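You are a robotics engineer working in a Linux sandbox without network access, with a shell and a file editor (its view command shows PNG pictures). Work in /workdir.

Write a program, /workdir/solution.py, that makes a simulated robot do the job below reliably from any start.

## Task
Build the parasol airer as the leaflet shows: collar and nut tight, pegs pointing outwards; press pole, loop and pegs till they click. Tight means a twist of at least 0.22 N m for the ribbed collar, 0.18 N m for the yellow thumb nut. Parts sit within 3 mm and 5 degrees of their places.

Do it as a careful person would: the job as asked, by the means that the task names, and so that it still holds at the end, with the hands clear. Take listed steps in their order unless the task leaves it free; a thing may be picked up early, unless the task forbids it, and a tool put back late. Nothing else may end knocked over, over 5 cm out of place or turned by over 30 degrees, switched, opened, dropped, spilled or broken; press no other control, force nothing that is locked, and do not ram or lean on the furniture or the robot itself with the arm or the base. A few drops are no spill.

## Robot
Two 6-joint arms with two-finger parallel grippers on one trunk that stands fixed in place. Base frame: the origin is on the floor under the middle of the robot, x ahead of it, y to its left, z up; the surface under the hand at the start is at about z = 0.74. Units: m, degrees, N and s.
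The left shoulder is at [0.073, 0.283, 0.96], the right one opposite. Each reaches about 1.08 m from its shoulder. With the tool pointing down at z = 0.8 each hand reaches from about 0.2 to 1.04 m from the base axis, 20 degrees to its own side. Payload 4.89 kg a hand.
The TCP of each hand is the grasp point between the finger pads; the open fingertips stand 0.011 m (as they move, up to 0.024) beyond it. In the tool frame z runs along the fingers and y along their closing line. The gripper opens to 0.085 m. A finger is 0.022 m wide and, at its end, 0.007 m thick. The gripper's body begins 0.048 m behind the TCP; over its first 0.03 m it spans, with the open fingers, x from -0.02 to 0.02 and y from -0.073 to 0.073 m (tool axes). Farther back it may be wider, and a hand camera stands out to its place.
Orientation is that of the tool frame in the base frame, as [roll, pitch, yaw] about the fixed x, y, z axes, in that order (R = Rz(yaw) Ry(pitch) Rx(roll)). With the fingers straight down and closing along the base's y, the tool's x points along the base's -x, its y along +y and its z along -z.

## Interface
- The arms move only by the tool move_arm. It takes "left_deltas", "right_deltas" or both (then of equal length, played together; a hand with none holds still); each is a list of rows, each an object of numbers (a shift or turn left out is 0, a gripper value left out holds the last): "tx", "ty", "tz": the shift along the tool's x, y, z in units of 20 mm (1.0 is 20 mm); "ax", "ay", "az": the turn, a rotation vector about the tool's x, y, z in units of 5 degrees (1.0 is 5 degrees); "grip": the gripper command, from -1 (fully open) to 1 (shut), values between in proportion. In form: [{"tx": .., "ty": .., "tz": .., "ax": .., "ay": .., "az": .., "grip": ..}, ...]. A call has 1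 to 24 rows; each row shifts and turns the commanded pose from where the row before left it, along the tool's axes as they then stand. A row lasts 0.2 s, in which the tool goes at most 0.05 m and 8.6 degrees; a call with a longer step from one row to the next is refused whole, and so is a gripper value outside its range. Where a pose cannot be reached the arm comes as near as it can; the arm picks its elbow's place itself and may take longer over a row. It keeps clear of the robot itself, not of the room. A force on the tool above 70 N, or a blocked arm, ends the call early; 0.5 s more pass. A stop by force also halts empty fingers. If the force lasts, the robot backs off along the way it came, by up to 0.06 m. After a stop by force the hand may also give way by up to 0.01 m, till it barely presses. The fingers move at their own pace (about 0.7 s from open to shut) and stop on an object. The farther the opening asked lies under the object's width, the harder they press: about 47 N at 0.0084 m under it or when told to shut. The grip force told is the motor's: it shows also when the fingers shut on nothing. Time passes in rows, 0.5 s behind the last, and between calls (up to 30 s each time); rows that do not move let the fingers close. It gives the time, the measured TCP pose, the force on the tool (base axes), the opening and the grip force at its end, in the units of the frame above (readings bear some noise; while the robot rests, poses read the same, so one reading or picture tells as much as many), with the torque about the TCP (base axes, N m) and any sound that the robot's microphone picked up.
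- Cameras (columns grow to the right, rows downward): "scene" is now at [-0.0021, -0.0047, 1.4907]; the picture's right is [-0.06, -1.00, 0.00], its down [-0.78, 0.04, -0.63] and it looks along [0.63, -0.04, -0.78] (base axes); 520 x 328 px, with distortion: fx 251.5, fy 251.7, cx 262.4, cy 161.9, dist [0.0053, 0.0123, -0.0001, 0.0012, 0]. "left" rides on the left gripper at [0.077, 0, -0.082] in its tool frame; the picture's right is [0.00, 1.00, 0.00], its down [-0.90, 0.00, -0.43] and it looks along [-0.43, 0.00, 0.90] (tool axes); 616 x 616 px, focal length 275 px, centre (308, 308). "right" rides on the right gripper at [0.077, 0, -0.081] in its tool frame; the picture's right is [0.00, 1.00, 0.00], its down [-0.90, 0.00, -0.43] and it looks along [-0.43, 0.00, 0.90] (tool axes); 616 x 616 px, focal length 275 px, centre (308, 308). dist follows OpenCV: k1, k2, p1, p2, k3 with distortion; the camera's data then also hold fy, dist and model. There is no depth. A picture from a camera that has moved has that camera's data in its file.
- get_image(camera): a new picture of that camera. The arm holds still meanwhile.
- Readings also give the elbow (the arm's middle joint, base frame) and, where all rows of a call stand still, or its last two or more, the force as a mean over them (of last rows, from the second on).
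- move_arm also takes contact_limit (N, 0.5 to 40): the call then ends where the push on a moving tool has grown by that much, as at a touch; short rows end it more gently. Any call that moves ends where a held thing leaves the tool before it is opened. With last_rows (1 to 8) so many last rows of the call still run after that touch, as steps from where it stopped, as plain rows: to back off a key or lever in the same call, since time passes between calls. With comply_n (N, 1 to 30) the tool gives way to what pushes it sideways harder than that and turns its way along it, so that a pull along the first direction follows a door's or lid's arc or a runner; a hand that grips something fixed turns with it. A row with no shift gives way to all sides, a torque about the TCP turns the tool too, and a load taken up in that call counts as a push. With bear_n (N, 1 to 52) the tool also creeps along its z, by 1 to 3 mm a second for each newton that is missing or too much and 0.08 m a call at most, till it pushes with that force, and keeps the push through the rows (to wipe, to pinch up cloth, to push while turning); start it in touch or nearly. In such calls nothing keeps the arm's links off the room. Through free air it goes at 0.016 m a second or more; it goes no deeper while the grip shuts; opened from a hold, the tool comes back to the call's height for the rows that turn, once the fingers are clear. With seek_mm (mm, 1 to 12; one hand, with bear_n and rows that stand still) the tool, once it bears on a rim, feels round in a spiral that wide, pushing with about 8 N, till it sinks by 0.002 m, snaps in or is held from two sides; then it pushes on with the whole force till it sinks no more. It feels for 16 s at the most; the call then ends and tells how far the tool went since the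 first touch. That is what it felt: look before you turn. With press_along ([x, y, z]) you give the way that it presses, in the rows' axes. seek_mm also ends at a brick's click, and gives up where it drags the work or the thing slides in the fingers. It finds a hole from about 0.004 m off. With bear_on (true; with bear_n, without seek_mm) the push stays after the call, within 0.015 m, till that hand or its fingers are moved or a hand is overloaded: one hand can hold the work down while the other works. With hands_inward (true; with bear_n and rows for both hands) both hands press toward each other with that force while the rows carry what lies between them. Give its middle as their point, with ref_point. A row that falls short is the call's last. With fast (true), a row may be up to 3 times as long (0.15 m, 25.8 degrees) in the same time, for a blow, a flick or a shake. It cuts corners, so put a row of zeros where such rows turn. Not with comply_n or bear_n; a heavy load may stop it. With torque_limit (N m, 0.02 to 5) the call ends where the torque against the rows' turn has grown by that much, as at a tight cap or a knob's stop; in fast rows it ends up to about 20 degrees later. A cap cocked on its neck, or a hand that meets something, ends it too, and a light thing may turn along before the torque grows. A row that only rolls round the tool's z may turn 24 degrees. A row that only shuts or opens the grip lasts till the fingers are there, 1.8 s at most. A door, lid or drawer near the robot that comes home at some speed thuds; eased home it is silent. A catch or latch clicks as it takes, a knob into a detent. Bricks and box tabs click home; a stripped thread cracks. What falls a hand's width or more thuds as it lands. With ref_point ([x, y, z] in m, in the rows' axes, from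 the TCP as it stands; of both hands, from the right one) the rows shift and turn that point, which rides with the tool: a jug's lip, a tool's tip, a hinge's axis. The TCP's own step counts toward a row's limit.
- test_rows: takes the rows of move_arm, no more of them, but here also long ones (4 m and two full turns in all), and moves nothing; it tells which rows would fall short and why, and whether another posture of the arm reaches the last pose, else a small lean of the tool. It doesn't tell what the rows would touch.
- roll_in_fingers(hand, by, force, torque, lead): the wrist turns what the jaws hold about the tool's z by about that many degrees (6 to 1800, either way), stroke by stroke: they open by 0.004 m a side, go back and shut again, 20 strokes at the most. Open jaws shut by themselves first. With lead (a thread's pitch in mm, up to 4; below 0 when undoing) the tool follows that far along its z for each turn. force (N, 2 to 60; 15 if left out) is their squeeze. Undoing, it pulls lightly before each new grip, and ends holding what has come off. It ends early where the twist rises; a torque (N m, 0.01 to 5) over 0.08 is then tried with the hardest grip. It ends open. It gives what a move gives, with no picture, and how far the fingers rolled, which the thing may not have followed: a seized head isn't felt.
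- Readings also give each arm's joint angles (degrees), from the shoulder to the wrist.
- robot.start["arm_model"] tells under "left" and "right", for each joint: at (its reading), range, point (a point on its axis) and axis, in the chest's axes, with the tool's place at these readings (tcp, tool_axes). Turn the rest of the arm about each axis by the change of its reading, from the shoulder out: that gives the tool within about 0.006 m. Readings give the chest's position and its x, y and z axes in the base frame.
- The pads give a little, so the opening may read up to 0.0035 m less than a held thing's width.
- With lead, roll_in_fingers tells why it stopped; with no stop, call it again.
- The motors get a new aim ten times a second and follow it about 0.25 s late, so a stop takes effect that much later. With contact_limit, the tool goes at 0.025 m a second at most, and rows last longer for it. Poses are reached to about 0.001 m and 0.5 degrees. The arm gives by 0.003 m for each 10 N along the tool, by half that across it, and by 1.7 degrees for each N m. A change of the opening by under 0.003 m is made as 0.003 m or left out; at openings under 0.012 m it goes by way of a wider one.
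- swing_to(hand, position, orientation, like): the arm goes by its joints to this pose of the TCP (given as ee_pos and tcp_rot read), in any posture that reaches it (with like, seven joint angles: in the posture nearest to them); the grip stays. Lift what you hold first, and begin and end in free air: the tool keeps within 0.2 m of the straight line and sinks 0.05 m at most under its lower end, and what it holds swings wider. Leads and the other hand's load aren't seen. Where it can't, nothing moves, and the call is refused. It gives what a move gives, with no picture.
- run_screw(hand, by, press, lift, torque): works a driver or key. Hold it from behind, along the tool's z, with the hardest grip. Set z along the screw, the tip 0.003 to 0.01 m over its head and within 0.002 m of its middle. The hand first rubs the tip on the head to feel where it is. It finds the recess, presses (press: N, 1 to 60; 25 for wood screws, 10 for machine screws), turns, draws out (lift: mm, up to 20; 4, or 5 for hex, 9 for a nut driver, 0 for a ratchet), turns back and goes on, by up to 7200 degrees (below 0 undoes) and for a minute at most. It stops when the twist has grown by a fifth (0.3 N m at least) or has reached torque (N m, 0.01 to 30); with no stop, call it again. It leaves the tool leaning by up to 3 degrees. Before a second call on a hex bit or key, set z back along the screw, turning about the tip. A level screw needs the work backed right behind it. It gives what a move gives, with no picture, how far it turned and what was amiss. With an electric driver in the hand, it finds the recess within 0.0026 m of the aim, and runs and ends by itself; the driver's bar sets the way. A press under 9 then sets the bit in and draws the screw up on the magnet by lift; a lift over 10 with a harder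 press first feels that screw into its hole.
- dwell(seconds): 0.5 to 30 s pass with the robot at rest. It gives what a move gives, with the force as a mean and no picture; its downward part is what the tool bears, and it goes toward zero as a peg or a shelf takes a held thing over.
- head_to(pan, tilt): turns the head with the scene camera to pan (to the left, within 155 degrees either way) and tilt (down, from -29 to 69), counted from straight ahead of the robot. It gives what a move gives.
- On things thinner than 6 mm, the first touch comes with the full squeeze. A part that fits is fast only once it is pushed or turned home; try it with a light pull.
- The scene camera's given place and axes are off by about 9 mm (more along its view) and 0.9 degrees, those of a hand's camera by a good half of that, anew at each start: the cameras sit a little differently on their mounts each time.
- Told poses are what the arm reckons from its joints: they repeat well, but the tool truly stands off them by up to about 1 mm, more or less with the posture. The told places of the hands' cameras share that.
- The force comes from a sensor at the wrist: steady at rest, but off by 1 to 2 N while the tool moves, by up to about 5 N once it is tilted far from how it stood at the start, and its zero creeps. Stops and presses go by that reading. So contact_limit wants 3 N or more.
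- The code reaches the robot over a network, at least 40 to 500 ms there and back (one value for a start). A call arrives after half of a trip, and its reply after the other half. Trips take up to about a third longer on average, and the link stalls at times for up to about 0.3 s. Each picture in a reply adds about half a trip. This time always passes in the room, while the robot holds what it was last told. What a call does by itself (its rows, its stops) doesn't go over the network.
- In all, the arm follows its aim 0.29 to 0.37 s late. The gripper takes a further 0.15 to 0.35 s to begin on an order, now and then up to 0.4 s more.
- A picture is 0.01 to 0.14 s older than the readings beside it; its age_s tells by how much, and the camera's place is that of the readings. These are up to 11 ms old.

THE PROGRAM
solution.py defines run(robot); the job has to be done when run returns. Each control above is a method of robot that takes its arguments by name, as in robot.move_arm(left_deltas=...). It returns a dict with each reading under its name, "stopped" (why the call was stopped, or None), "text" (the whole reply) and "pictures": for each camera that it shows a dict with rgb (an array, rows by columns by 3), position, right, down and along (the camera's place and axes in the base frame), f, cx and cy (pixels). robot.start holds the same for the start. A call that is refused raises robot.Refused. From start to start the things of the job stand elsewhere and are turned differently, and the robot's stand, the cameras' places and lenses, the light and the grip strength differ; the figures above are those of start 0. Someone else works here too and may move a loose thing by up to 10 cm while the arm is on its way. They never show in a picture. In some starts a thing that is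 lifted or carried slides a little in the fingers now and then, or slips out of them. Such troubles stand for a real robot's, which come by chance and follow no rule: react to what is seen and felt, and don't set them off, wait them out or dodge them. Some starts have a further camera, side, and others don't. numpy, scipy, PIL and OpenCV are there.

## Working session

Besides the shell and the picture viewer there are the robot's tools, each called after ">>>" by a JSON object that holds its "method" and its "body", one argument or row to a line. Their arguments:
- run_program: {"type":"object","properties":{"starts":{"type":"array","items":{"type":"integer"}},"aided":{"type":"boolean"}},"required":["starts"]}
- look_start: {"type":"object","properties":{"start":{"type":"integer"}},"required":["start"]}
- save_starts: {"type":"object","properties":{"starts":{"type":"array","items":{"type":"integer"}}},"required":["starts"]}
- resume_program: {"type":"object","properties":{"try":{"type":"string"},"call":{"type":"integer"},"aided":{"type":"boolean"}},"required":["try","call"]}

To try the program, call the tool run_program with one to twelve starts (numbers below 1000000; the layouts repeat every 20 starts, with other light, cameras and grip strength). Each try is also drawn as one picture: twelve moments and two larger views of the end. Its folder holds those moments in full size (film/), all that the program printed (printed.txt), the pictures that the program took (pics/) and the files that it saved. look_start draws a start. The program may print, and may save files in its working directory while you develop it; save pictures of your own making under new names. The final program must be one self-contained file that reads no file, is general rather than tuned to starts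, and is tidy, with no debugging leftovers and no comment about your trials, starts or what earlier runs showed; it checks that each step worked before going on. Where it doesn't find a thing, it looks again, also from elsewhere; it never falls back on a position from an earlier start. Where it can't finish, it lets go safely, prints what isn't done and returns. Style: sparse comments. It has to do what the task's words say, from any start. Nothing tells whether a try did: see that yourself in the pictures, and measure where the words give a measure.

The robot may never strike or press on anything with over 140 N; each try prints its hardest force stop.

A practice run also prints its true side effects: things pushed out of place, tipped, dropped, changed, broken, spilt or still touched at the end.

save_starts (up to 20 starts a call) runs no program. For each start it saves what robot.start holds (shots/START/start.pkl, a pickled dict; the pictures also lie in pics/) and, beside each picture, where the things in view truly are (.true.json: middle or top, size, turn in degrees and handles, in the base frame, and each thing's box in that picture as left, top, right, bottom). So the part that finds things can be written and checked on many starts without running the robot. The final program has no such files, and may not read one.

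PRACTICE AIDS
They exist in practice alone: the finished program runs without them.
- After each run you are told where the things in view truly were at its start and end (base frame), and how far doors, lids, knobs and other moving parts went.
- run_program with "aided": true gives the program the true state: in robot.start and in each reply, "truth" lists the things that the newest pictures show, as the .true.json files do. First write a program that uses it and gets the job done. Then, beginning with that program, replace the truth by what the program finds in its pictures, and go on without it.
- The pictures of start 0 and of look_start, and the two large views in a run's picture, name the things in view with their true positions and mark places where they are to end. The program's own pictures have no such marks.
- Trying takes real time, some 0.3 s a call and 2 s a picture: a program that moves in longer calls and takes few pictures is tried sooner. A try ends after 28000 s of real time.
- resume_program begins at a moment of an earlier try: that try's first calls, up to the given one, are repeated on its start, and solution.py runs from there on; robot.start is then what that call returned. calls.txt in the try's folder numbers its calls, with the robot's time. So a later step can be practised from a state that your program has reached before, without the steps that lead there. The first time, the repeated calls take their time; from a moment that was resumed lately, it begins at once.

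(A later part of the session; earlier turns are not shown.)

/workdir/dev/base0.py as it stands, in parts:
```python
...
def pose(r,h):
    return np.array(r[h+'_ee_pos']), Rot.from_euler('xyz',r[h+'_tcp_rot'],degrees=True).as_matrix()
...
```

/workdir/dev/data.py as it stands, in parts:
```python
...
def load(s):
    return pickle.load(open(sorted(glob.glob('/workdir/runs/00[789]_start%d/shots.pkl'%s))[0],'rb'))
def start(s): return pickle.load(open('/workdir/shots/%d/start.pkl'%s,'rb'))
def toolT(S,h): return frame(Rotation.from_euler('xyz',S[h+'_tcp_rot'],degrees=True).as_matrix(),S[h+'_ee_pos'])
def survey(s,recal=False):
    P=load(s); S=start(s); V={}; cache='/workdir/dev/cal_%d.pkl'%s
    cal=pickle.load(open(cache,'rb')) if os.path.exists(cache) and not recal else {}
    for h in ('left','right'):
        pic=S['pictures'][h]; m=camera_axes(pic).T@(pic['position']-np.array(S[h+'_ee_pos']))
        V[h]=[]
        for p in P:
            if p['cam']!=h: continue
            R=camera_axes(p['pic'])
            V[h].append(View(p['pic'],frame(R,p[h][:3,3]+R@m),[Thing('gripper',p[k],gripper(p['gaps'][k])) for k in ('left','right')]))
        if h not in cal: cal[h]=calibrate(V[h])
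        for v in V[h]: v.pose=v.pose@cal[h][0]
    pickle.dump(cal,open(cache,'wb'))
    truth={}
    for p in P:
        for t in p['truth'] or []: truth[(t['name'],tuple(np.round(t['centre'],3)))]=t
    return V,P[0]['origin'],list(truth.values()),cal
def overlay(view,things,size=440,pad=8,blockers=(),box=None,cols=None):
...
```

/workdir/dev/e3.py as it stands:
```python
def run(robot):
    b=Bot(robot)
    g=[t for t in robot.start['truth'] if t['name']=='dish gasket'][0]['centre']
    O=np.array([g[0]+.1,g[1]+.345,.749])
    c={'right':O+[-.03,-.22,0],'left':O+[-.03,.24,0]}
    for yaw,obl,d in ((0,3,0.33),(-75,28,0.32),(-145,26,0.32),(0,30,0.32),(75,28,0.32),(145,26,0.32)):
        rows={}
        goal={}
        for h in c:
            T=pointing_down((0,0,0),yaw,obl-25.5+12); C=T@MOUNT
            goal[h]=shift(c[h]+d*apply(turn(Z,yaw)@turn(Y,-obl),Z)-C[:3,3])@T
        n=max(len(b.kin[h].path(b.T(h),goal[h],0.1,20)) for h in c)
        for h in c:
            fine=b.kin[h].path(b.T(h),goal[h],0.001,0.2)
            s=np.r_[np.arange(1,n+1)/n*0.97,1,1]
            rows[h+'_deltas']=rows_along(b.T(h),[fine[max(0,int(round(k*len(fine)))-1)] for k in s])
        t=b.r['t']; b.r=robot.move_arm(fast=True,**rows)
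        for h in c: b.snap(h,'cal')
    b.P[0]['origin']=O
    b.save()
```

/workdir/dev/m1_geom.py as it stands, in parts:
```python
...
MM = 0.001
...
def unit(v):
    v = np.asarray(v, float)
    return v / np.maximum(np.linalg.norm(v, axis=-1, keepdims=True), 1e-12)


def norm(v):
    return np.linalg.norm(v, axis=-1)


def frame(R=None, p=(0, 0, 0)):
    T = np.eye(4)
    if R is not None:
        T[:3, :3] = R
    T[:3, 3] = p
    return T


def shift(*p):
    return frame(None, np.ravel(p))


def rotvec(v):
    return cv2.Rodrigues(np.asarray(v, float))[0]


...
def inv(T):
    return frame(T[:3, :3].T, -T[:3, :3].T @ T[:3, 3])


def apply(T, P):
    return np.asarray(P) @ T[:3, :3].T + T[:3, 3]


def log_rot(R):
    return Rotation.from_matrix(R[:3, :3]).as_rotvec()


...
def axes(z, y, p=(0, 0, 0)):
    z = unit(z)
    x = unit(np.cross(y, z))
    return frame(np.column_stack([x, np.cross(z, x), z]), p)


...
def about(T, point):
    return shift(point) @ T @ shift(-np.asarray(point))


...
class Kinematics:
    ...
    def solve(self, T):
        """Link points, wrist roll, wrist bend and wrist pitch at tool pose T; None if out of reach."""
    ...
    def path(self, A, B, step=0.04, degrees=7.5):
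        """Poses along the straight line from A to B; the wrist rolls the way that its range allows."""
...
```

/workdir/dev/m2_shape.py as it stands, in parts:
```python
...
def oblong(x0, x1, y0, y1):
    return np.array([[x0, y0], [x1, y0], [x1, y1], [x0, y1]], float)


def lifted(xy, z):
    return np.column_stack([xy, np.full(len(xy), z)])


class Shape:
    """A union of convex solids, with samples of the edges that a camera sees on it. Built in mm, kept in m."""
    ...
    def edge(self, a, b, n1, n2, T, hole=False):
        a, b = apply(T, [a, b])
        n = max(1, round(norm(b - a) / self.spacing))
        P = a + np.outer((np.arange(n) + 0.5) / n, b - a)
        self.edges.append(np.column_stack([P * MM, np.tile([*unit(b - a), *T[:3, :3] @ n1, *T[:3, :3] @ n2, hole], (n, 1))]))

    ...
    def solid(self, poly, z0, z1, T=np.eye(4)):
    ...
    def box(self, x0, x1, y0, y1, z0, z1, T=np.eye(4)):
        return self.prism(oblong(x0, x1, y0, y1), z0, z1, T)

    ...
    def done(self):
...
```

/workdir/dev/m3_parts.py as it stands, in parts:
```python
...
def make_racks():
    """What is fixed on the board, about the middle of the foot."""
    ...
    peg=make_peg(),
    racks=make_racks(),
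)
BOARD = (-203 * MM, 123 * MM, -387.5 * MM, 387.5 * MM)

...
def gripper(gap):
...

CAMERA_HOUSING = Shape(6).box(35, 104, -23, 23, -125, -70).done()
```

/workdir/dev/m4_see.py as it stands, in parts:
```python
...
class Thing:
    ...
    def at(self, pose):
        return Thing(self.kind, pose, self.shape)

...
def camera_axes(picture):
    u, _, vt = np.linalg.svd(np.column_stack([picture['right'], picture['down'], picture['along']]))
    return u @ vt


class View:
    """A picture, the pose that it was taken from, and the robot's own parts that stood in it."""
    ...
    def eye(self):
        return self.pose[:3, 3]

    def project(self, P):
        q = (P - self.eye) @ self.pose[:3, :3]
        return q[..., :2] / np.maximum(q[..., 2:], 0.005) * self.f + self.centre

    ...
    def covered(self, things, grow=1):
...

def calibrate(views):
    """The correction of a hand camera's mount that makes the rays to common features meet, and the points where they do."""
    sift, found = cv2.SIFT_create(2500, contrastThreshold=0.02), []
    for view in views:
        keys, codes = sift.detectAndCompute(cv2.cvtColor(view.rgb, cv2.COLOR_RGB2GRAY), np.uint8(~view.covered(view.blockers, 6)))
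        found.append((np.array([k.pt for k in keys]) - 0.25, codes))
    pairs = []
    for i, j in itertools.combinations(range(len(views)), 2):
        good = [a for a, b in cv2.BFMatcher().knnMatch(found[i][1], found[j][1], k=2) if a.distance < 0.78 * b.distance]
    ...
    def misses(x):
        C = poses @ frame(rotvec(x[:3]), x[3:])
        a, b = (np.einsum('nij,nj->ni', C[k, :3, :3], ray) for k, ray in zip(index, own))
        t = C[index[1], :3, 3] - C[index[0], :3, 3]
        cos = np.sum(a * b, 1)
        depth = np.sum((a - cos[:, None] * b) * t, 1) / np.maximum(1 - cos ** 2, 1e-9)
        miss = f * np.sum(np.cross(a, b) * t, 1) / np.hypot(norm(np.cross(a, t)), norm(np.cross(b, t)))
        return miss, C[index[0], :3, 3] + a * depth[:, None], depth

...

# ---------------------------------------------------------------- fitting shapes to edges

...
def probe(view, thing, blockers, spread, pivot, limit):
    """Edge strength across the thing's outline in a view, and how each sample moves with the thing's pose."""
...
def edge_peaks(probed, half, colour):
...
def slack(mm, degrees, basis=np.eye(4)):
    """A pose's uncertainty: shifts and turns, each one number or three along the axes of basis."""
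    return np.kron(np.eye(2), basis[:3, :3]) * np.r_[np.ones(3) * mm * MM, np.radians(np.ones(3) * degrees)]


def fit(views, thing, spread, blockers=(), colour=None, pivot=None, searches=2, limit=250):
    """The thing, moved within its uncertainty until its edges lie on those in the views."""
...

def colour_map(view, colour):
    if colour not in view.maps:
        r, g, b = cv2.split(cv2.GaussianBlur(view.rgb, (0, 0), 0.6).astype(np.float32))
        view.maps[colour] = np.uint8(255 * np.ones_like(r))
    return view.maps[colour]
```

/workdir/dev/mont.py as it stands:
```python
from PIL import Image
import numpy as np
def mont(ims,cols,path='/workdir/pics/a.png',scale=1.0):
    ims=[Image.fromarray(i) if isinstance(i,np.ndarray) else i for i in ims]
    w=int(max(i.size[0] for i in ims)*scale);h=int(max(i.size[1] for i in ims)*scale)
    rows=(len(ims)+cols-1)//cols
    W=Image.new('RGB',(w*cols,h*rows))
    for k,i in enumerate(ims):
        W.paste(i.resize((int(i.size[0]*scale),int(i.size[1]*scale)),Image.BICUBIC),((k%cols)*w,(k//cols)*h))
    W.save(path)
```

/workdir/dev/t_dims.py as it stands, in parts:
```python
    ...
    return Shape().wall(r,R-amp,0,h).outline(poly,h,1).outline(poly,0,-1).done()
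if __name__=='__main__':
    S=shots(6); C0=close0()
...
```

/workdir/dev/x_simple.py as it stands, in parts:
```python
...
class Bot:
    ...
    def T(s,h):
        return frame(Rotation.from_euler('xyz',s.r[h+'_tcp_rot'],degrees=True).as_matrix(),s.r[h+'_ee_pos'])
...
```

View /workdir/pics/a.png

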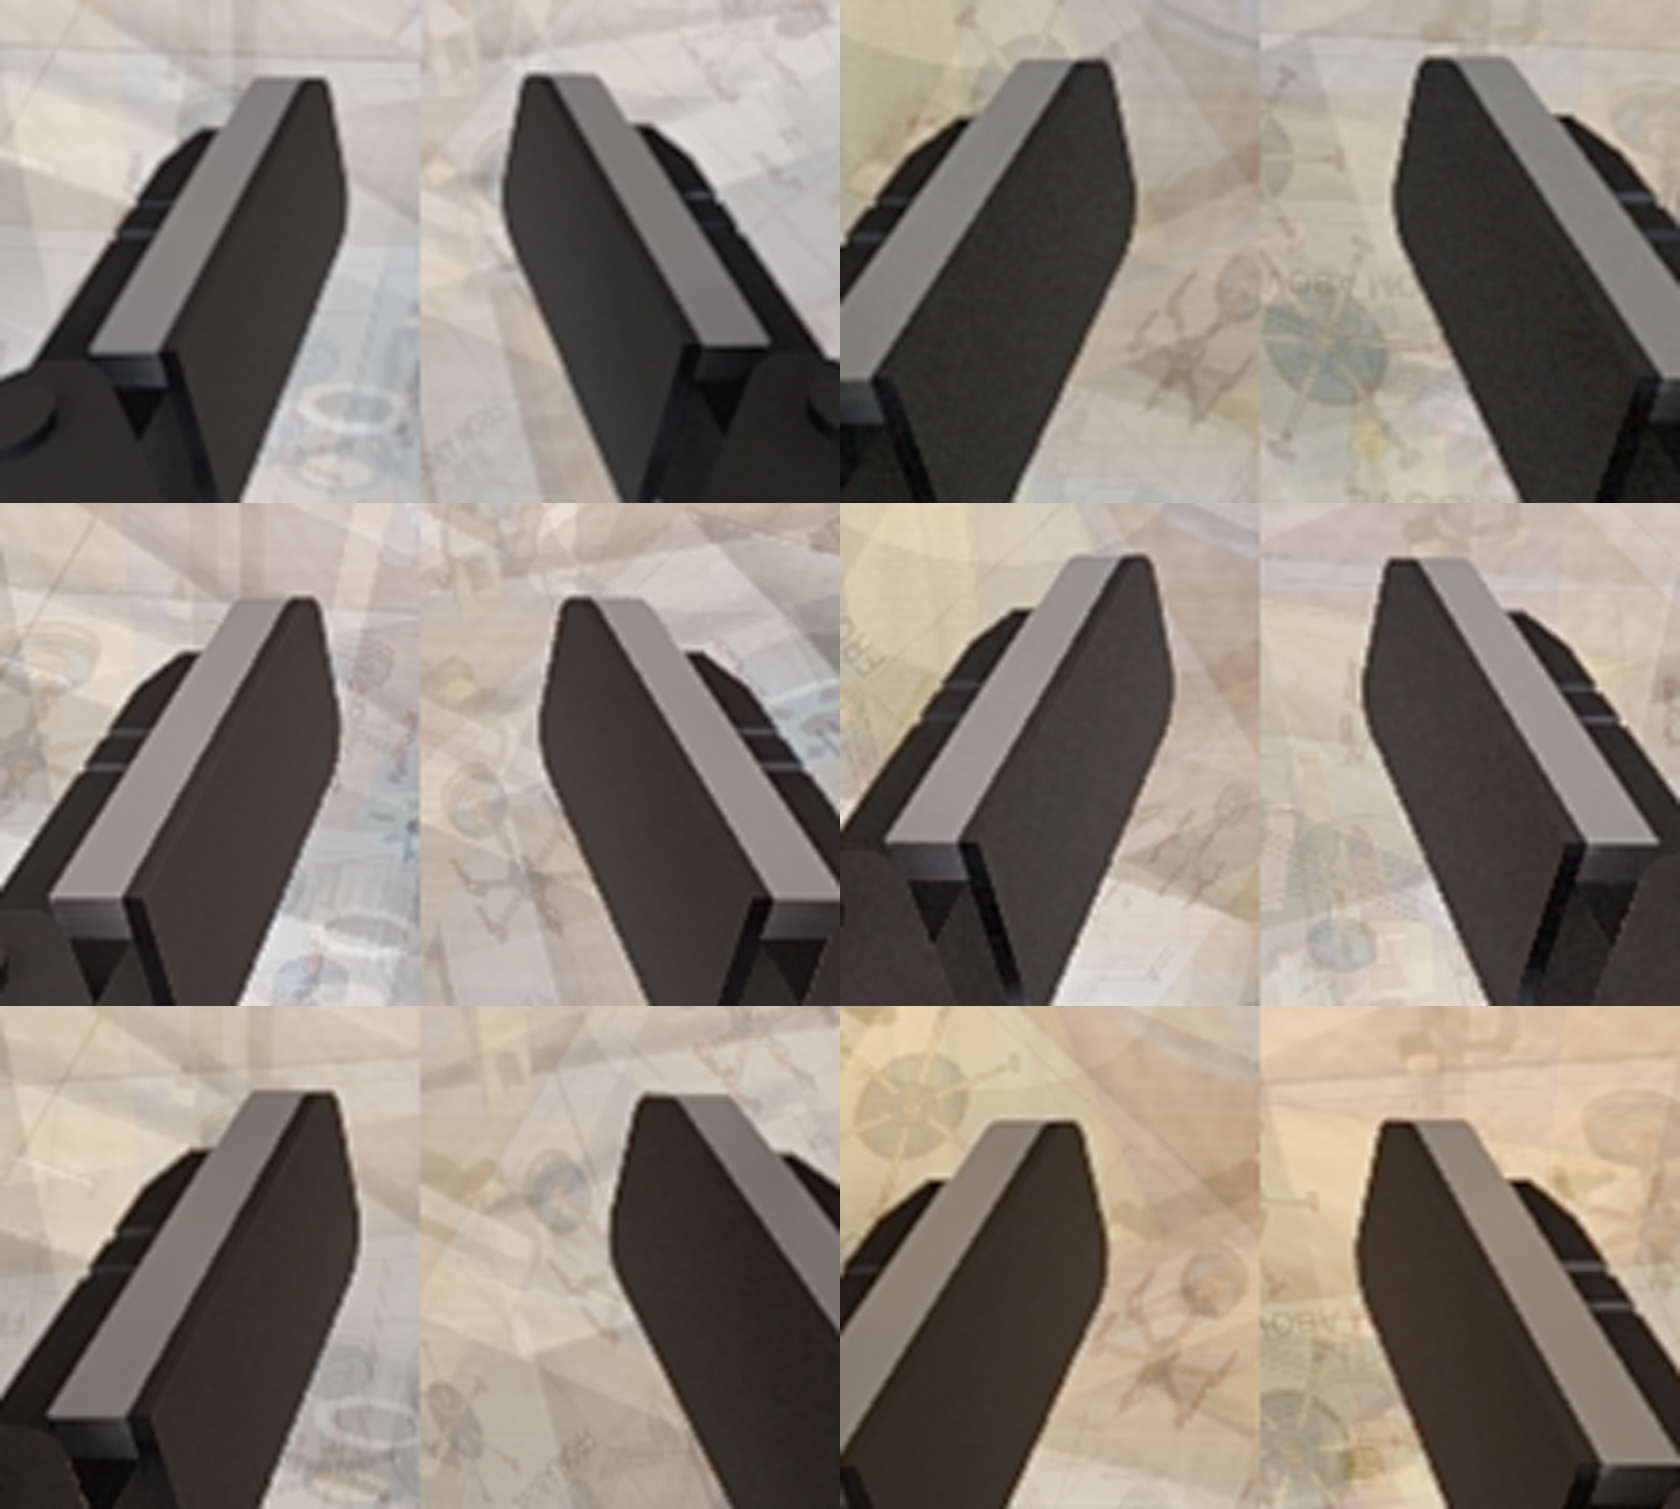

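```bash
cd /workdir/dev; cat > t_truecal.py <<'E'
from data import *
import data
def pairs_of(views):
    sift, found = cv2.SIFT_create(2500, contrastThreshold=0.02), []
    for view in views:
        keys, codes = sift.detectAndCompute(cv2.cvtColor(view.rgb, cv2.COLOR_RGB2GRAY), np.uint8(~view.covered(view.blockers, 6)))
        found.append((np.array([k.pt for k in keys]) - 0.25, codes))
    pairs = []
    for i, j in itertools.combinations(range(len(views)), 2):
        good = [a for a, b in cv2.BFMatcher().knnMatch(found[i][1], found[j][1], k=2) if a.distance < 0.78 * b.distance]
        pairs += [(i, j, *found[i][0][m.queryIdx], *found[j][0][m.trainIdx]) for m in good]
    return np.array(pairs)
def truecal(views,things):
    pairs=pairs_of(views); index = pairs[:, :2].T.astype(int)
    poses, f = np.array([v.pose for v in views]), views[0].f
    own = [unit(lifted((pairs[:, k:k + 2] - views[0].centre) / f, 1)) for k in (2, 4)]
    def D(x): return frame(rotvec(x[3:6]), x[:3])
    def misses(x):
        C = poses @ D(x)
        a, b = (np.einsum('nij,nj->ni', C[k, :3, :3], ray) for k, ray in zip(index, own))
        t = C[index[1], :3, 3] - C[index[0], :3, 3]
        return f * np.sum(np.cross(a, b) * t, 1) / np.hypot(norm(np.cross(a, t)), norm(np.cross(b, t)))
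    x=np.zeros(9); prior=np.diag([.01**-2]*3+[.02**-2]*3+[.0007**-2]*3)
    for it,scale in enumerate((6,5,4,3,3,2,2,1.5,1,1,.7,.7,.6,.6)):
        m=misses(x); J=np.column_stack([(misses(x + 1e-6 * e) - m) / 1e-6 for e in np.eye(9)])
        w=1/(1+(m/scale)**2)**2/.4**2
        H=J.T@(J*w[:,None])+prior; g=-J.T@(m*w)-prior@x
        for v,C in zip(views,poses):
            v.pose=C@D(x)
            for th in things:
                p=probe(v,th.at(shift(x[6:])@th.pose),[t for t in things if t is not th],np.eye(6),v.eye,1000)
                if len(p[1])<4: continue
                st,pl=edge_peaks(p,int(scale*3)+3,None)
                b=np.arange(len(st)),np.argmax(st/(1+(pl/scale)**2),1)
                w=p[5]*st[b]/(1+(pl[b]/scale)**2)**2/1.5**2
                R=v.pose[:3,:3]
                J=np.c_[-p[4][:,:3]@R,-p[4][:,3:]@R,p[4][:,:3]]
                H+=J.T@(J*w[:,None]); g+=J.T@(w*pl[b])
        x+=np.linalg.solve(H,g)
    for v,C in zip(views,poses): v.pose=C@D(x)
    return D(x),x,np.median(abs(m))
if __name__=='__main__':
  res={}
  for s in range(1,17):
    V,O,truth,cal=survey(s)
    for h in V:
        for v in V[h]: v.pose=v.pose@inv(cal[h][0])
        things=[Thing('foot',shift(O)),Thing('racks',shift(O)),Thing('board',shift(O),Shape(6).box(-203,123,-387.5,387.5,-9,0).done())]
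        if h=='right':
            for t in truth:
                k={'drip dish':'dish','dish gasket':'gasket','clamp disc':'disc','ribbed collar':'collar'}.get(t['name'])
                if k and t['tilt']==0: things.append(Thing(k,shift(np.array(t['centre'])-SHAPES[k].middle)))
        Dm,x,m=truecal(V[h],things)
        res[s,h]=(Dm,x[6:])
        print(s,h,x[:3]*1000,np.degrees(x[3:6]),'w',x[6:]*1000,'%.2f'%m,['%.2f'%fit(V[h],t.at(shift(x[6:])@t.pose),slack(.01,.01),searches=0).support for t in things])
  pickle.dump(res,open('truecal.pkl','wb'))
E
python3 t_truecal.py
```

```text
1 left [5.34 3.   0.23] [ 0.62  0.46 -0.39] w [-0.79  0.11 -0.49] 6.41 ['0.32', '0.48', '0.35']
1 right [  2.48   1.58 -16.34] [ 0.08  0.07 -0.71] w [ 0.74 -0.71 -1.16] 11.37 ['0.37', '0.30', '0.52', '0.54', '0.50', '0.52', '0.57']
2 left [-3.05 -3.9  -7.23] [-0.18  0.49  0.09] w [-0.65  0.32 -1.02] 12.69 ['0.39', '0.48', '0.40']
2 right [-0.11  1.29  6.52] [ 0.01 -0.02  0.11] w [0.45 0.81 0.17] 11.19 ['0.44', '0.28', '0.46', '0.62', '0.59', '0.64', '0.62']
3 left [ 3.04 -5.36  8.62] [-0.34 -0.03  0.12] w [-0.32 -0.13 -0.46] 19.05 ['0.41', '0.46', '0.37']
3 right [ 1.29  1.16 -5.86] [-0.42  0.26 -0.07] w [ 0.6  -0.8   0.18] 10.04 ['0.38', '0.31', '0.44', '0.63', '0.63', '0.65', '0.61']
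4 left [-3.2  -0.52  2.02] [ 0.12 -0.45 -0.18] w [-0.84  1.24 -2.31] 6.00 ['0.40', '0.46', '0.39']
4 right [-2.57 -0.46 -3.79] [ 0.16  0.09 -0.16] w [-0.24 -0.11  0.05] 13.78 ['0.40', '0.32', '0.47', '0.65', '0.59', '0.65', '0.61']
5 left [-1.3   0.32  4.88] [ 0.32  0.14 -0.23] w [-1.33  0.71 -0.3 ] 18.60 ['0.43', '0.47', '0.41']
5 right [ 1.21  5.72 -5.14] [ 0.64 -0.24 -0.09] w [-0.68 -0.43  0.08] 12.30 ['0.42', '0.29', '0.40', '0.61', '0.61', '0.61', '0.59']
6 left [-3.03  3.64  2.19] [-0.27  0.06  0.27] w [-0.88  1.28 -0.48] 6.26 ['0.39', '0.45', '0.36']
6 right [-2.04 -3.27  4.94] [0.45 0.06 0.24] w [0.06 0.62 0.24] 14.04 ['0.43', '0.34', '0.49', '0.70', '0.66', '0.71', '0.66']
7 left [-1.15 -2.5  -3.88] [-0.13 -0.5   0.45] w [-0.7   1.06  0.17] 1.72 ['0.39', '0.45', '0.38']
7 right [ 0.96 -2.05 -1.34] [-0.01 -0.25 -0.45] w [-0.27 -0.54  0.13] 11.13 ['0.42', '0.36', '0.38', '0.65', '0.60', '0.68', '0.65']
8 left [-4.22 -3.44  4.  ] [-0.2  -0.22 -0.57] w [0.05 2.64 0.67] 18.79 ['0.40', '0.54', '0.42']
8 right [-1.44 -3.38 -6.18] [-0.07 -0.31 -0.03] w [0.49 0.86 0.46] 11.77 ['0.42', '0.36', '0.52', '0.68', '0.65', '0.68', '0.66']
9 left [ 0.23 -3.38 -0.77] [ 0.36 -0.25  0.03] w [ 0.21  0.4  -0.05] 22.45 ['0.38', '0.54', '0.40']
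9 right [-1.39 -0.42 -3.34] [-0.51  0.11 -0.14] w [ 0.63 -0.19  1.08] 10.18 ['0.39', '0.32', '0.49', '0.65', '0.61', '0.63', '0.64']
10 left [ 0.81 -1.04 -1.86] [ 0.05 -0.21  0.08] w [-0.43  0.51  0.45] 2.05 ['0.36', '0.51', '0.37']
10 right [ 0.69 -2.57  2.64] [ 0.25 -0.41 -0.37] w [ 0.85 -0.61 -0.42] 7.54 ['0.33', '0.29', '0.39', '0.57', '0.52', '0.58', '0.61']
11 left [-0.98 -4.71  8.08] [ 0.52  0.63 -0.47] w [ 2.38  1.11 -7.19] 17.32 ['0.19', '0.31', '0.27']
11 right [2.83 7.98 1.3 ] [-0.13 -0.36  0.43] w [ 0.62 -0.3   0.79] 13.24 ['0.43', '0.32', '0.41', '0.59', '0.61', '0.65', '0.63']
12 left [ 5.16  3.23 -2.37] [0.03 0.59 0.02] w [-0.58  0.62 -0.58] 11.12 ['0.52', '0.62', '0.48']
12 right [-0.16  0.81  3.13] [-0.08 -0.33 -0.13] w [ 0.24 -0.56  0.48] 8.79 ['0.36', '0.28', '0.38', '0.53', '0.54', '0.55', '0.53']
13 left [-1.14  3.3   1.07] [ 0.21 -0.8  -0.19] w [-0.97  1.26 -0.33] 19.06 ['0.45', '0.57', '0.40']
13 right [-3.6  -3.15  0.7 ] [ 0.3  -0.14  0.06] w [0.14 0.55 0.45] 12.31 ['0.42', '0.34', '0.49', '0.68', '0.63', '0.68', '0.63']
14 left [ 0.08 -1.71  4.83] [ 0.14 -0.35 -0.04] w [-1.05  0.85 -0.57] 19.30 ['0.45', '0.56', '0.46']
14 right [-4.03  4.97  3.96] [-0.45 -0.51  0.22] w [ 0.87 -0.8   3.15] 13.58 ['0.22', '0.20', '0.22', '0.34', '0.30', '0.27', '0.27']
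15 left [3.51 0.11 5.65] [-0.24 -0.28  0.17] w [-0.67  1.55  0.3 ] 17.20 ['0.56', '0.56', '0.46']
15 right [-0.49 -5.5   7.15] [-0.74  0.22 -0.04] w [-0.15  0.08  0.09] 5.62 ['0.36', '0.29', '0.40', '0.58', '0.52', '0.58', '0.58']
16 left [-5.43 -0.92  5.01] [ 0.12 -0.62 -0.  ] w [-0.99  1.18  0.68] 19.04 ['0.47', '0.58', '0.45']
16 right [ 2.02 -5.67  6.76] [-0.75  0.34  0.05] w [-0.81  0.53 -0.57] 13.29 ['0.37', '0.34', '0.48', '0.67', '0.61', '0.66', '0.64']
```

```bash
cd /workdir/dev; cat > t_x.py <<'E'
from data import *
res=pickle.load(open('truecal.pkl','rb'))
def edges(g,side):
    y=g/2
    L=[((-11,y,-22),(-11,y,6)),((-7,y,11),(7,y,11)),((11,y+1.5,11),(11,y+5.5,11)),((11,y+1.2,-22),(11,y+1.2,7)),((11,y+6.5,-22),(11,y+6.5,7)),((11,y+2,-26.5),(11,y+5.5,-26.5))]
    mv=[(1,0,0),(0,0,1),(0,0,1),(0,1,0),(0,1,0),(0,0,1)]
    return [(np.array(a)*[1,side,1]*MM,np.array(b)*[1,side,1]*MM,np.array(m)*[1,side,1]*MM) for (a,b),m in zip(L,mv)]
rows=[]
for s in range(1,17):
    V,O,truth,cal=survey(s); P=load(s)
    for h in V:
        if (s,h) in((11,'left'),(14,'right')): continue
        Q=[p for p in P if p['cam']==h]
        Ms=[inv(p[h])@v.pose@inv(cal[h][0])@res[s,h][0] for v,p in zip(V[h],Q)]
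        M=frame(Rotation.from_matrix([m[:3,:3] for m in Ms]).mean().as_matrix(),np.mean([m[:3,3] for m in Ms],0))
        im=np.uint8(np.mean([v.rgb for v in V[h]],0)+.5)
        v=View(dict(Q[0]['pic'],rgb=im),M); g=np.mean([p['gaps'][h] for p in Q])*1000
        out=[]
        for side in (1,-1):
            for a,b,m in edges(g,side):
                k=np.arange(-4,4.01,.05)
                pts=np.linspace(a,b,20)[:,None]+k[:,None]*m
                pr=cv2.remap(im.astype(np.float32),*v.project(pts).astype(np.float32).transpose(2,0,1),cv2.INTER_CUBIC).mean(0).sum(1)
                gr=np.abs(ndimage.gaussian_filter1d(pr,3,order=1))*np.exp(-.5*(k/3)**2)
                out.append(k[gr.argmax()])
        rows.append(out); print(s,h,'%.1f'%g,np.array(out))
print(np.median(rows,0),np.std(rows,0))
E
python3 t_x.py
```

```text
1 left 85.3 [ 0.35  1.7  -1.65  0.05  0.2   2.25  0.25  2.   -1.2  -0.1   2.65  2.35]
1 right 85.3 [ 0.65  2.5  -0.7   0.15  0.2   3.1  -0.3   3.25 -0.7  -0.25 -0.2   3.  ]
2 left 85.2 [ 0.65  1.75 -0.95  0.35  0.4   2.4   0.4   1.8  -1.15  0.25  0.2   2.2 ]
2 right 85.2 [ 0.2   1.1  -2.1   0.25  0.2   1.35  0.25  1.1  -2.35  0.25  0.15  1.35]
3 left 85.2 [-0.15  2.05 -1.45 -0.05 -0.05  2.2   0.1   1.85 -1.4   0.1   0.05  2.15]
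3 right 85.2 [-0.05  1.2  -2.25  0.05 -0.    1.2   0.65  0.5  -2.45  0.45  0.5   1.25]
4 left 85.0 [ 2.05  1.95  0.65  1.3   1.3   3.85 -0.4   3.65  0.65 -0.05 -0.05  3.75]
4 right 85.0 [ 1.    0.55 -1.9   0.7   0.65  1.55  0.4   1.1  -1.9   0.4   0.4   1.6 ]
5 left 85.3 [ 0.5   1.1  -2.15  0.3   3.3   1.7   0.25  1.25 -2.05  0.1   3.3   1.65]
5 right 85.3 [ 0.45  0.2  -3.    0.3   3.55  0.6   0.15  0.55 -3.2   0.15  3.25  0.6 ]
6 left 85.3 [ 0.65  1.2  -1.65  0.3   3.2   2.    0.85  1.1  -1.7   0.35  3.45  2.1 ]
6 right 85.3 [-0.15  0.6  -2.95  0.15  3.4   0.45 -0.35  0.75 -3.    0.1  -0.15  0.55]
7 left 85.1 [ 1.    0.2  -2.6   0.45  0.55  1.35 -0.3   1.65 -1.85 -0.25 -0.15  1.4 ]
7 right 85.1 [ 0.65  0.4  -2.45  0.55  0.4   1.    0.25  0.8  -2.5   0.4   0.3   1.  ]
8 left 85.1 [ 0.75 -0.35 -3.2   0.6   0.55  0.3   0.3   0.5  -2.7   0.25  0.2   0.6 ]
8 right 85.1 [ 0.85  0.65 -1.9   0.65  0.5   1.4   0.05  1.45 -2.    0.25  0.1   1.5 ]
9 left 85.1 [ 0.4   1.5  -1.8   0.3   0.15  1.85 -0.35  1.8  -2.    0.05 -0.15  1.75]
9 right 85.1 [ 0.2   0.2  -3.15  0.25  0.15  0.45  0.2   0.2  -3.35  0.3   0.15  0.3 ]
10 left 85.3 [-0.05  0.75 -3.   -0.1  -0.    0.75  0.2   0.5  -2.85 -0.    0.1   0.8 ]
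10 right 85.3 [ 1.2   1.25 -0.9   0.45  0.7   2.35  0.4   1.95 -1.15  0.15  0.35  2.3 ]
11 right 85.1 [-0.6   1.75 -2.5  -0.15 -0.2   1.15  1.2  -0.1  -2.5   0.85  0.85  1.3 ]
12 left 85.2 [-0.25  1.75 -2.3   0.15  3.65  1.7  -0.1   1.7  -2.1   0.2   3.2   1.6 ]
12 right 85.2 [ 0.6   0.65 -1.95  0.25  0.5   1.15  1.1  -0.1  -2.45  0.6   0.8   1.05]
13 left 85.2 [ 0.45  1.2  -2.1   0.45  0.35  1.6   0.5   1.1  -1.85  0.45  0.4   1.6 ]
13 right 85.2 [ 0.6   1.   -1.7   0.55  0.4   1.65 -0.2   1.8  -1.7   0.2   0.05  1.65]
14 left 85.2 [ 0.1   1.3  -2.1   0.25  3.45  1.5  -0.4   1.75 -2.25 -0.    3.3   1.45]
15 left 85.2 [ 0.45  0.8  -2.2   0.5   0.3   1.2   0.25  1.05 -2.25  0.45  0.25  1.3 ]
15 right 85.2 [ 0.3   0.8  -2.05  0.1   0.25  1.25  0.5   0.8  -2.05  0.2   0.3   1.3 ]
16 left 85.3 [-0.3   0.75 -3.2  -0.    2.95  0.45  0.2   0.4  -2.9   0.25  0.15  0.5 ]
16 right 85.3 [-0.6   2.85 -1.   -0.1  -0.15  2.35  1.25  1.4  -0.75  0.9   0.8   2.55]
[ 0.45  1.1  -2.1   0.27  0.4   1.45  0.25  1.1  -2.05  0.22  0.27  1.47] [0.54 0.71 0.83 0.29 1.32 0.79 0.44 0.84 0.82 0.26 1.22 0.76]
```

```bash
cd /workdir/dev; python3 - <<'E'
s=open('m4_see.py').read()
a=s.index("def calibrate(views):"); b=s.index("# ---------------------------------------------------------------- fitting shapes")
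s=s[:a]+s[b:]
s=s.replace('''def colour_map(view, colour):''','''def place_on_fingers(picture, mount, gap):
    """The camera's mount, shifted so that the finger pads lie where the picture shows them, and a point between them."""
    pads = Thing('pads', np.eye(4), pad_edges(gap))
    view = View(picture, mount)
    tries = [fit([view], pads.at(shift(k * 8 * MM * mount[:3, 2])), slack((4, 4, 5), 0.01, mount), searches=3) for k in (-1, 0, 1)]
    best = max(tries, key=lambda t: t.support)
    return inv(best.pose) @ mount, pads.middle, best.support


def aim_camera(views, mount, pivot, fixtures):
    """The turn of a camera about a point of its hand, and the move of the fixtures, that make all its views agree."""
    poses, local, centre = [v.pose for v in views], apply(inv(mount), pivot), fixtures[0].pose[:3, 3]
    x, prior = np.zeros(7), np.diag([0.01 ** -2] * 3 + [0.01 ** -2] * 3 + [0.01 ** -2])
    for scale in (4, 3, 2, 1.5, 1, 1, 0.7, 0.7, None):
        twist, move = about(frame(rotvec(x[:3])), local), shift(x[3:6]) @ about(frame(rotvec(Z * x[6])), centre)
        for view, pose in zip(views, poses):
            view.pose = pose @ twist
        if scale is None:
            return mount @ twist, move
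        H, g, things = prior.copy(), -prior @ x, [t.at(move @ t.pose) for t in fixtures]
        for view, thing in itertools.product(views, things):
            point = apply(view.pose, local)
            probed = probe(view, thing, [t for t in things if t is not thing], np.eye(6), point, 600)
            if len(probed[1]) > 3:
                strength, place = edge_peaks(probed, int(3 * scale) + 3, None)
                best = np.arange(len(place)), np.argmax(strength / (1 + (place / scale) ** 2), 1)
                w = probed[5] * strength[best] / (1 + (place[best] / scale) ** 2) ** 2
                G, spin = np.split(probed[4], 2, 1)
                J = np.column_stack([-spin @ view.pose[:3, :3], G, (spin + np.cross(point - centre, G))[:, 2]])
                H, g = H + J.T @ (J * w[:, None]), g + J.T @ (w * place[best])
        x += np.linalg.solve(H, g)


def colour_map(view, colour):''')
open('m4_see.py','w').write(s)
s=open('m3_parts.py').read()
s=s.replace('''CAMERA_HOUSING =''','''def pad_edges(gap):
    """The edges that a hand's own camera sees on its open finger pads."""
    s, g = Shape(0.7).solid(oblong(-1, 1, -1, 1), -1, 1), gap / MM / 2
    for a, b in (((-10.65, g, -22), (-10.65, g, 6)), ((-7, g, 12.1), (7, g, 12.1)), ((11, g + 1.5, 8.9), (11, g + 5.5, 8.9)),
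                 ((11, g + 1.45, -22), (11, g + 1.45, 7)), ((11, g + 2, -25.05), (11, g + 5.5, -25.05))):
        for side in (1, -1):
            s.edge(np.array(a) * [1, side, 1], np.array(b) * [1, side, 1], X, -X, np.eye(4))
    return s.done()


CAMERA_HOUSING =''')
s=s.replace("    racks=make_racks(),\n","    racks=make_racks(),\n    board=Shape(6).box(-203, 123, -387.5, 387.5, -9, 0).done(),\n")
open('m3_parts.py','w').write(s)
s=open('data.py').read()
a=s.index("def survey"); b=s.index("    truth={}")
s=s[:a]+'''def survey(s,recal=False,verbose=False):
    P=load(s); S=start(s); V={}; cache='/workdir/dev/cal_%d.pkl'%s
    cal=pickle.load(open(cache,'rb')) if os.path.exists(cache) and not recal else {}
    O=P[0]['origin']
    for h in ('left','right'):
        pic=S['pictures'][h]; told=inv(toolT(S,h))@frame(camera_axes(pic),pic['position'])
        Q=[p for p in P if p['cam']==h]
        tools=[frame(camera_axes(p['pic'])@told[:3,:3].T,p[h][:3,3]) for p in Q]
        mk=lambda M:[View(p['pic'],T@M,[Thing('gripper',p[k],gripper(p['gaps'][k])) for k in ('left','right')]) for p,T in zip(Q,tools)]
        if h not in cal:
            M,pivot,sup=place_on_fingers(dict(pic,rgb=np.uint8(np.mean([p['pic']['rgb'] for p in Q],0))),told,np.mean([p['gaps'][h] for p in Q]))
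            W=mk(M)
            M,move=aim_camera(W,M,pivot,[Thing(k,shift(O)) for k in ('foot','racks','board')])
            cal[h]=(M,move,sup,inv(told)@M)
        V[h]=mk(cal[h][0])
        for v in V[h]: v.pose=inv(cal[h][1])@v.pose
    pickle.dump(cal,open(cache,'wb'))
'''+s[b:]
open('data.py','w').write(s)
E
cat > t_x.py <<'E'
from data import *
res=pickle.load(open('truecal.pkl','rb'))
for s in range(1,17):
    t=time.time(); V,O,truth,cal=survey(s,True); t=time.time()-t
    for h in V:
        M,move,sup,D=cal[h]; E=inv(res[s,h][0])@D
        out=[s,h[0],'%.1fs sup %.2f'%(t,sup),'dcal',E[:3,3]*1000,np.degrees(log_rot(E)),'board',(apply(move,O)-O)*1000,'%.2f'%np.degrees(log_rot(move))[2],['%.2f'%fit(V[h],Thing(k,shift(O)),slack(.01,.01),searches=0).support for k in ('foot','racks','board')]]
        print(*out)
E
python3 t_x.py
```

```text
1 l 0.9s sup 0.78 dcal [ 0.03  0.31 -1.07] [-0.05  0.03 -0.1 ] board [0.13 0.11 0.62] 0.19 ['0.33', '0.47', '0.35']
1 r 0.9s sup 0.76 dcal [ 0.16  0.17 -1.33] [-0.05 -0.03  0.03] board [ 0.98 -1.33 -0.03] 0.03 ['0.43', '0.30', '0.50']
2 l 0.9s sup 0.80 dcal [-0.07  0.48 -0.94] [-0.03  0.01  0.01] board [0.21 0.48 0.17] 0.16 ['0.42', '0.47', '0.46']
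2 r 0.9s sup 0.87 dcal [-0.31 -0.18  0.01] [-0.09  0.09 -0.15] board [-0.52  0.15  0.82] 0.22 ['0.47', '0.24', '0.55']
3 l 0.9s sup 0.82 dcal [-0.01 -0.04 -1.  ] [-0.07  0.01  0.  ] board [-0.05 -0.    0.44] 0.06 ['0.42', '0.45', '0.35']
3 r 0.9s sup 0.89 dcal [ 0.59 -0.39  0.37] [-0.1  -0.14  0.12] board [ 1.17 -1.75  0.24] -0.16 ['0.42', '0.28', '0.55']
4 l 0.9s sup 0.81 dcal [-1.49  1.69 -1.55] [ 0.13  0.35 -0.35] board [ 1.73  1.76 -0.68] 0.57 ['0.45', '0.44', '0.40']
4 r 0.9s sup 0.87 dcal [-0.09  0.32  0.49] [0.01 0.01 0.  ] board [-0.33 -0.79  0.12] -0.00 ['0.43', '0.28', '0.58']
5 l 0.9s sup 0.82 dcal [-0.04  0.13 -0.23] [-0.    0.01 -0.07] board [-0.91  0.79 -0.01] 0.09 ['0.44', '0.47', '0.41']
5 r 0.9s sup 0.82 dcal [-0.05 -0.46  0.74] [-0.1  -0.01  0.08] board [-0.14 -0.99  0.02] -0.08 ['0.43', '0.27', '0.51']
6 l 0.9s sup 0.77 dcal [-0.22  0.34 -0.15] [ 0.03  0.07 -0.12] board [-0.03  1.43 -0.19] 0.17 ['0.39', '0.44', '0.37']
6 r 0.9s sup 0.85 dcal [ 0.17 -0.72  0.45] [-0.15 -0.09  0.14] board [ 0.62 -0.27  0.5 ] -0.19 ['0.46', '0.30', '0.60']
7 l 0.9s sup 0.77 dcal [-1.06 -0.17 -0.04] [-0.03  0.21 -0.17] board [0.5  1.36 0.17] 0.28 ['0.41', '0.45', '0.39']
7 r 0.9s sup 0.78 dcal [0.5  0.16 0.17] [-0.03 -0.15  0.21] board [ 0.64 -1.76  0.21] -0.25 ['0.53', '0.32', '0.46']
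8 l 1.0s sup 0.74 dcal [0.38 0.12 0.3 ] [ 0.03 -0.12  0.16] board [-0.6   2.67  0.59] -0.17 ['0.40', '0.53', '0.44']
8 r 1.0s sup 0.88 dcal [-0.13  0.15  0.27] [ 0.   -0.02  0.07] board [ 0.74 -0.17  0.6 ] -0.05 ['0.49', '0.33', '0.59']
9 l 1.0s sup 0.88 dcal [-0.05  0.07 -0.57] [-0.05 -0.02  0.14] board [0.44 0.49 0.75] 0.03 ['0.43', '0.53', '0.45']
9 r 1.0s sup 0.89 dcal [-0.41 -0.69  1.  ] [-0.05  0.14 -0.31] board [-0.97 -0.92  0.08] 0.39 ['0.46', '0.30', '0.54']
10 l 1.0s sup 0.85 dcal [ 0.16 -0.63  0.24] [-0.09 -0.05  0.09] board [-0.67  0.49  0.3 ] -0.06 ['0.37', '0.50', '0.39']
10 r 1.0s sup 0.70 dcal [-0.01  0.32 -0.2 ] [-0.04 -0.01  0.04] board [ 0.98 -1.7   0.12] -0.01 ['0.39', '0.26', '0.45']
11 l 0.9s sup 0.86 dcal [  0.54  -3.69 -11.8 ] [-0.37 -0.09  0.06] board [0.56 1.27 0.96] 0.17 ['0.50', '0.56', '0.50']
11 r 0.9s sup 0.82 dcal [ 0.31 -0.25  0.35] [-0.1  -0.04 -0.07] board [ 0.32 -1.11  1.12] 0.05 ['0.47', '0.29', '0.51']
12 l 0.9s sup 0.79 dcal [ 0.17 -0.28 -0.3 ] [-0.08 -0.03  0.03] board [-0.46  0.68 -0.18] 0.01 ['0.52', '0.62', '0.49']
12 r 0.9s sup 0.75 dcal [0.25 0.   0.85] [-0.   -0.03  0.03] board [ 0.33 -1.21  0.29] -0.04 ['0.37', '0.25', '0.47']
13 l 1.0s sup 0.71 dcal [-0.07 -0.06  0.85] [ 0.04  0.04 -0.1 ] board [-0.12  1.57 -0.83] 0.19 ['0.47', '0.55', '0.43']
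13 r 1.0s sup 0.89 dcal [-0.06  0.14 -0.11] [-0.05 -0.05  0.12] board [ 0.63 -0.44  1.4 ] -0.12 ['0.47', '0.31', '0.57']
14 l 0.9s sup 0.81 dcal [-0.37 -0.3  -0.26] [-0.08  0.08 -0.12] board [-0.01  1.12 -0.25] 0.24 ['0.47', '0.55', '0.48']
14 r 0.9s sup 0.84 dcal [-0.7  -0.02  9.23] [0.09 0.12 0.04] board [ 0.12 -0.41  0.2 ] 0.04 ['0.41', '0.26', '0.49']
15 l 0.9s sup 0.85 dcal [-0.27 -0.04  0.27] [-0.    0.05 -0.06] board [-0.21  1.75  0.19] 0.10 ['0.57', '0.55', '0.47']
15 r 0.9s sup 0.78 dcal [ 0.31 -0.34  0.19] [-0.03 -0.09  0.12] board [ 0.26 -0.44 -0.11] -0.11 ['0.38', '0.27', '0.42']
16 l 0.9s sup 0.76 dcal [ 0.1  -0.5   0.35] [-0.06 -0.02 -0.  ] board [-0.88  1.29  0.47] 0.03 ['0.48', '0.58', '0.46']
16 r 0.9s sup 0.83 dcal [ 1.16  0.54 -0.78] [ 0.04 -0.27  0.31] board [ 0.9  -0.43  0.08] -0.33 ['0.43', '0.32', '0.47']
```

```bash
cd /workdir/dev; python3 - <<'E'
s=open('m4_see.py').read()
a=s.index("def place_on_fingers"); b=s.index("def colour_map")
s=s[:a]+'''def place_on_fingers(picture, mount, pads):
    """The camera's mount, shifted so that the finger pads lie where the picture shows them."""
    view = View(picture, mount)
    tries = [fit([view], pads.at(shift(k * 8 * MM * mount[:3, 2])), slack((4, 4, 5), 0.01, mount), searches=3) for k in (-1, 0, 1)]
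    return inv(max(tries, key=lambda t: t.support).pose) @ mount


def calibrate(views, own, pads, fixtures):
    """The change of a camera's mount and the move of the fixtures that make all its views agree; own is in tool axes."""
    poses, centre = [v.pose for v in (own, *views)], fixtures[0].pose[:3, 3]
    x, prior = np.zeros(10), np.eye(10) * 0.01 ** -2
    for scale in (4, 3, 2, 1.5, 1, 1, 0.7, 0.7, None):
        change, move = frame(rotvec(x[3:6]), x[:3]), shift(x[6:9]) @ about(frame(rotvec(Z * x[9])), centre)
        for view, pose in zip((own, *views), poses):
            view.pose = pose @ change
        if scale is None:
            return change, move
        H, g, things = prior.copy(), -prior @ x, [t.at(move @ t.pose) for t in fixtures]
        for view, thing in [(own, pads), *itertools.product(views, things)]:
            fixed = view is not own
            probed = probe(view, thing, [t for t in things if fixed and t is not thing], np.eye(6), view.eye, 600)
            if len(probed[1]) > 3:
                strength, place = edge_peaks(probed, int(3 * scale) + 3, None)
                best = np.arange(len(place)), np.argmax(strength / (1 + (place / scale) ** 2), 1)
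                w = probed[5] * strength[best] / (1 + (place[best] / scale) ** 2) ** 2 * (1 if fixed else 12)
                (G, spin), R = np.split(probed[4], 2, 1), view.pose[:3, :3]
                J = np.column_stack([-G @ R, -spin @ R, G * fixed, (spin + np.cross(view.eye - centre, G))[:, 2] * fixed])
                H, g = H + J.T @ (J * w[:, None]), g + J.T @ (w * place[best])
        x += np.linalg.solve(H, g)


'''+s[b:]
open('m4_see.py','w').write(s)
s=open('data.py').read()
a=s.index("            M,pivot,sup="); b=s.index("            cal[h]=(M")
s=s[:a]+'''            mean=dict(pic,rgb=np.uint8(np.mean([p['pic']['rgb'] for p in Q],0))); pads=Thing('pads',np.eye(4),pad_edges(np.mean([p['gaps'][h] for p in Q])))
            M=place_on_fingers(mean,told,pads); own=View(mean,M)
            change,move=calibrate(mk(M),own,pads,[Thing(k,shift(O)) for k in ('foot','racks','board')])
            M=M@change; sup=fit([own],pads,slack(.001,.001),searches=0).support
'''+s[b:]
open('data.py','w').write(s)
E
python3 t_x.py | cut -c1-120
cat > t_y.py <<'E'
from data import *
V,O,truth,cal=survey(9)
ims=[overlay(V['right'][k],[Thing('foot',shift(O))],size=600) for k in (0,1,4)]+[overlay(V['left'][k],[Thing('racks',shift(O)),Thing('board',shift(O))],size=600,box=(300,270,170)) for k in (0,1,3)]
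mont(ims,3)
E
python3 t_y.py
```

```text
1 l 1.0s sup 0.82 dcal [-0.29  0.06 -0.94] [-0.07  0.08 -0.09] board [0.14 0.13 0.43] 0.19 ['0.34', '0.47', '0.35']
1 r 1.0s sup 0.87 dcal [ 0.    0.4  -1.94] [-0.07 -0.04  0.13] board [ 1.4  -1.37  0.61] -0.06 ['0.44', '0.30', '0.49']
2 l 1.0s sup 0.88 dcal [ 0.03  0.41 -0.63] [-0.02 -0.01  0.06] board [-0.02  0.47 -0.11] 0.11 ['0.42', '0.48', '0.46']
2 r 1.0s sup 0.88 dcal [-0.05 -0.16  0.05] [-0.08  0.01 -0.02] board [0.08 0.06 0.78] 0.07 ['0.46', '0.24', '0.55']
3 l 1.0s sup 0.85 dcal [ 0.21  0.07 -0.94] [-0.05 -0.04  0.09] board [-0.49 -0.06  0.41] -0.05 ['0.42', '0.45', '0.35']
3 r 1.0s sup 0.89 dcal [ 0.33 -0.24  0.26] [-0.09 -0.06 -0.  ] board [ 0.64 -1.67  0.37] -0.02 ['0.42', '0.28', '0.55']
4 l 0.9s sup 0.85 dcal [-0.96  1.6  -1.51] [0.12 0.17 0.01] board [-0.06  1.52 -0.79] 0.14 ['0.43', '0.45', '0.40']
4 r 0.9s sup 0.89 dcal [-0.21  0.3   0.5 ] [ 0.01  0.04 -0.02] board [-0.41 -0.78  0.12] 0.02 ['0.43', '0.29', '0.58']
5 l 1.0s sup 0.84 dcal [-0.03  0.03 -0.18] [-0.01 -0.01  0.02] board [-1.34  0.75 -0.08] -0.01 ['0.44', '0.47', '0.41']
5 r 1.0s sup 0.86 dcal [-0.1  -0.56  0.78] [-0.1   0.01  0.04] board [-0.33 -0.98 -0.07] -0.04 ['0.43', '0.27', '0.51']
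6 l 0.9s sup 0.79 dcal [-0.18  0.41 -0.13] [ 0.05  0.06 -0.11] board [-0.09  1.43 -0.19] 0.16 ['0.39', '0.45', '0.37']
6 r 0.9s sup 0.86 dcal [-0.27 -0.8   0.51] [-0.15  0.05 -0.13] board [-0.53 -0.13  0.35] 0.11 ['0.47', '0.29', '0.59']
7 l 0.9s sup 0.80 dcal [-0.71 -0.15  0.01] [-0.02  0.14 -0.08] board [0.04 1.28 0.15] 0.17 ['0.40', '0.45', '0.39']
7 r 0.9s sup 0.89 dcal [ 0.05 -0.1   0.71] [-0.02 -0.04  0.06] board [-0.1  -1.63 -0.3 ] -0.06 ['0.53', '0.33', '0.47']
8 l 1.0s sup 0.89 dcal [-0.52 -0.2   1.12] [ 0.04  0.1  -0.15] board [ 0.93  2.92 -0.16] 0.21 ['0.40', '0.52', '0.45']
8 r 1.0s sup 0.90 dcal [-0.25  0.16  0.29] [ 0.    0.02 -0.  ] board [ 0.38 -0.1   0.59] 0.04 ['0.48', '0.33', '0.59']
9 l 1.0s sup 0.89 dcal [-0.11 -0.02 -0.47] [-0.06  0.01  0.06] board [0.79 0.53 0.65] 0.12 ['0.43', '0.53', '0.45']
9 r 1.0s sup 0.90 dcal [ 0.12 -0.53  0.95] [-0.04 -0.05  0.03] board [ 0.58 -1.14  0.18] -0.01 ['0.44', '0.30', '0.55']
10 l 1.0s sup 0.85 dcal [ 0.03 -0.61  0.25] [-0.08  0.01 -0.02] board [-0.17  0.57  0.26] 0.06 ['0.37', '0.50', '0.38']
10 r 1.0s sup 0.82 dcal [-0.15  0.45 -0.51] [-0.05  0.01  0.04] board [ 1.01 -1.7   0.42] -0.02 ['0.40', '0.26', '0.44']
11 l 1.0s sup 0.89 dcal [  0.35  -3.73 -11.75] [-0.37 -0.07  0.1 ] board [0.45 1.27 0.88] 0.14 ['0.49', '0.56', '0.50']
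11 r 1.0s sup 0.87 dcal [ 0.76 -0.18  0.44] [-0.08 -0.13  0.03] board [ 0.79 -1.24  1.02] -0.07 ['0.47', '0.28', '0.52']
12 l 1.0s sup 0.86 dcal [ 0.03 -0.14 -0.47] [-0.07  0.    0.  ] board [-0.36  0.71 -0.06] 0.04 ['0.52', '0.61', '0.49']
12 r 1.0s sup 0.78 dcal [0.4  0.06 0.82] [ 0.01 -0.07  0.1 ] board [ 0.64 -1.27  0.31] -0.13 ['0.37', '0.25', '0.47']
13 l 1.0s sup 0.88 dcal [-0.14  0.18  0.12] [ 0.03  0.05 -0.07] board [-0.24  1.47 -0.31] 0.16 ['0.47', '0.56', '0.42']
13 r 1.0s sup 0.89 dcal [-0.36  0.1  -0.04] [-0.05  0.05 -0.06] board [-0.18 -0.33  1.28] 0.09 ['0.47', '0.30', '0.56']
14 l 1.0s sup 0.88 dcal [-0.38 -0.25 -0.34] [-0.07  0.08 -0.11] board [-0.08  1.12 -0.18] 0.22 ['0.47', '0.55', '0.48']
14 r 1.0s sup 0.86 dcal [-0.58  0.08  9.18] [0.1  0.12 0.  ] board [-0.06 -0.41  0.24] 0.08 ['0.41', '0.25', '0.49']
15 l 1.0s sup 0.87 dcal [-0.29  0.01  0.28] [ 0.01  0.07 -0.12] board [0.08 1.78 0.2 ] 0.17 ['0.56', '0.55', '0.47']
15 r 1.0s sup 0.81 dcal [ 0.04 -0.13  0.13] [-0.02 -0.01 -0.01] board [-0.32 -0.33  0.06] 0.05 ['0.37', '0.27', '0.42']
16 l 1.0s sup 0.88 dcal [ 0.02 -0.63  0.54] [-0.07  0.01 -0.07] board [-0.51  1.33  0.32] 0.12 ['0.48', '0.58', '0.46']
16 r 1.0s sup 0.89 dcal [ 0.73  0.63 -0.77] [ 0.05 -0.13  0.04] board [-0.31 -0.22  0.15] -0.02 ['0.42', '0.32', '0.47']
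```

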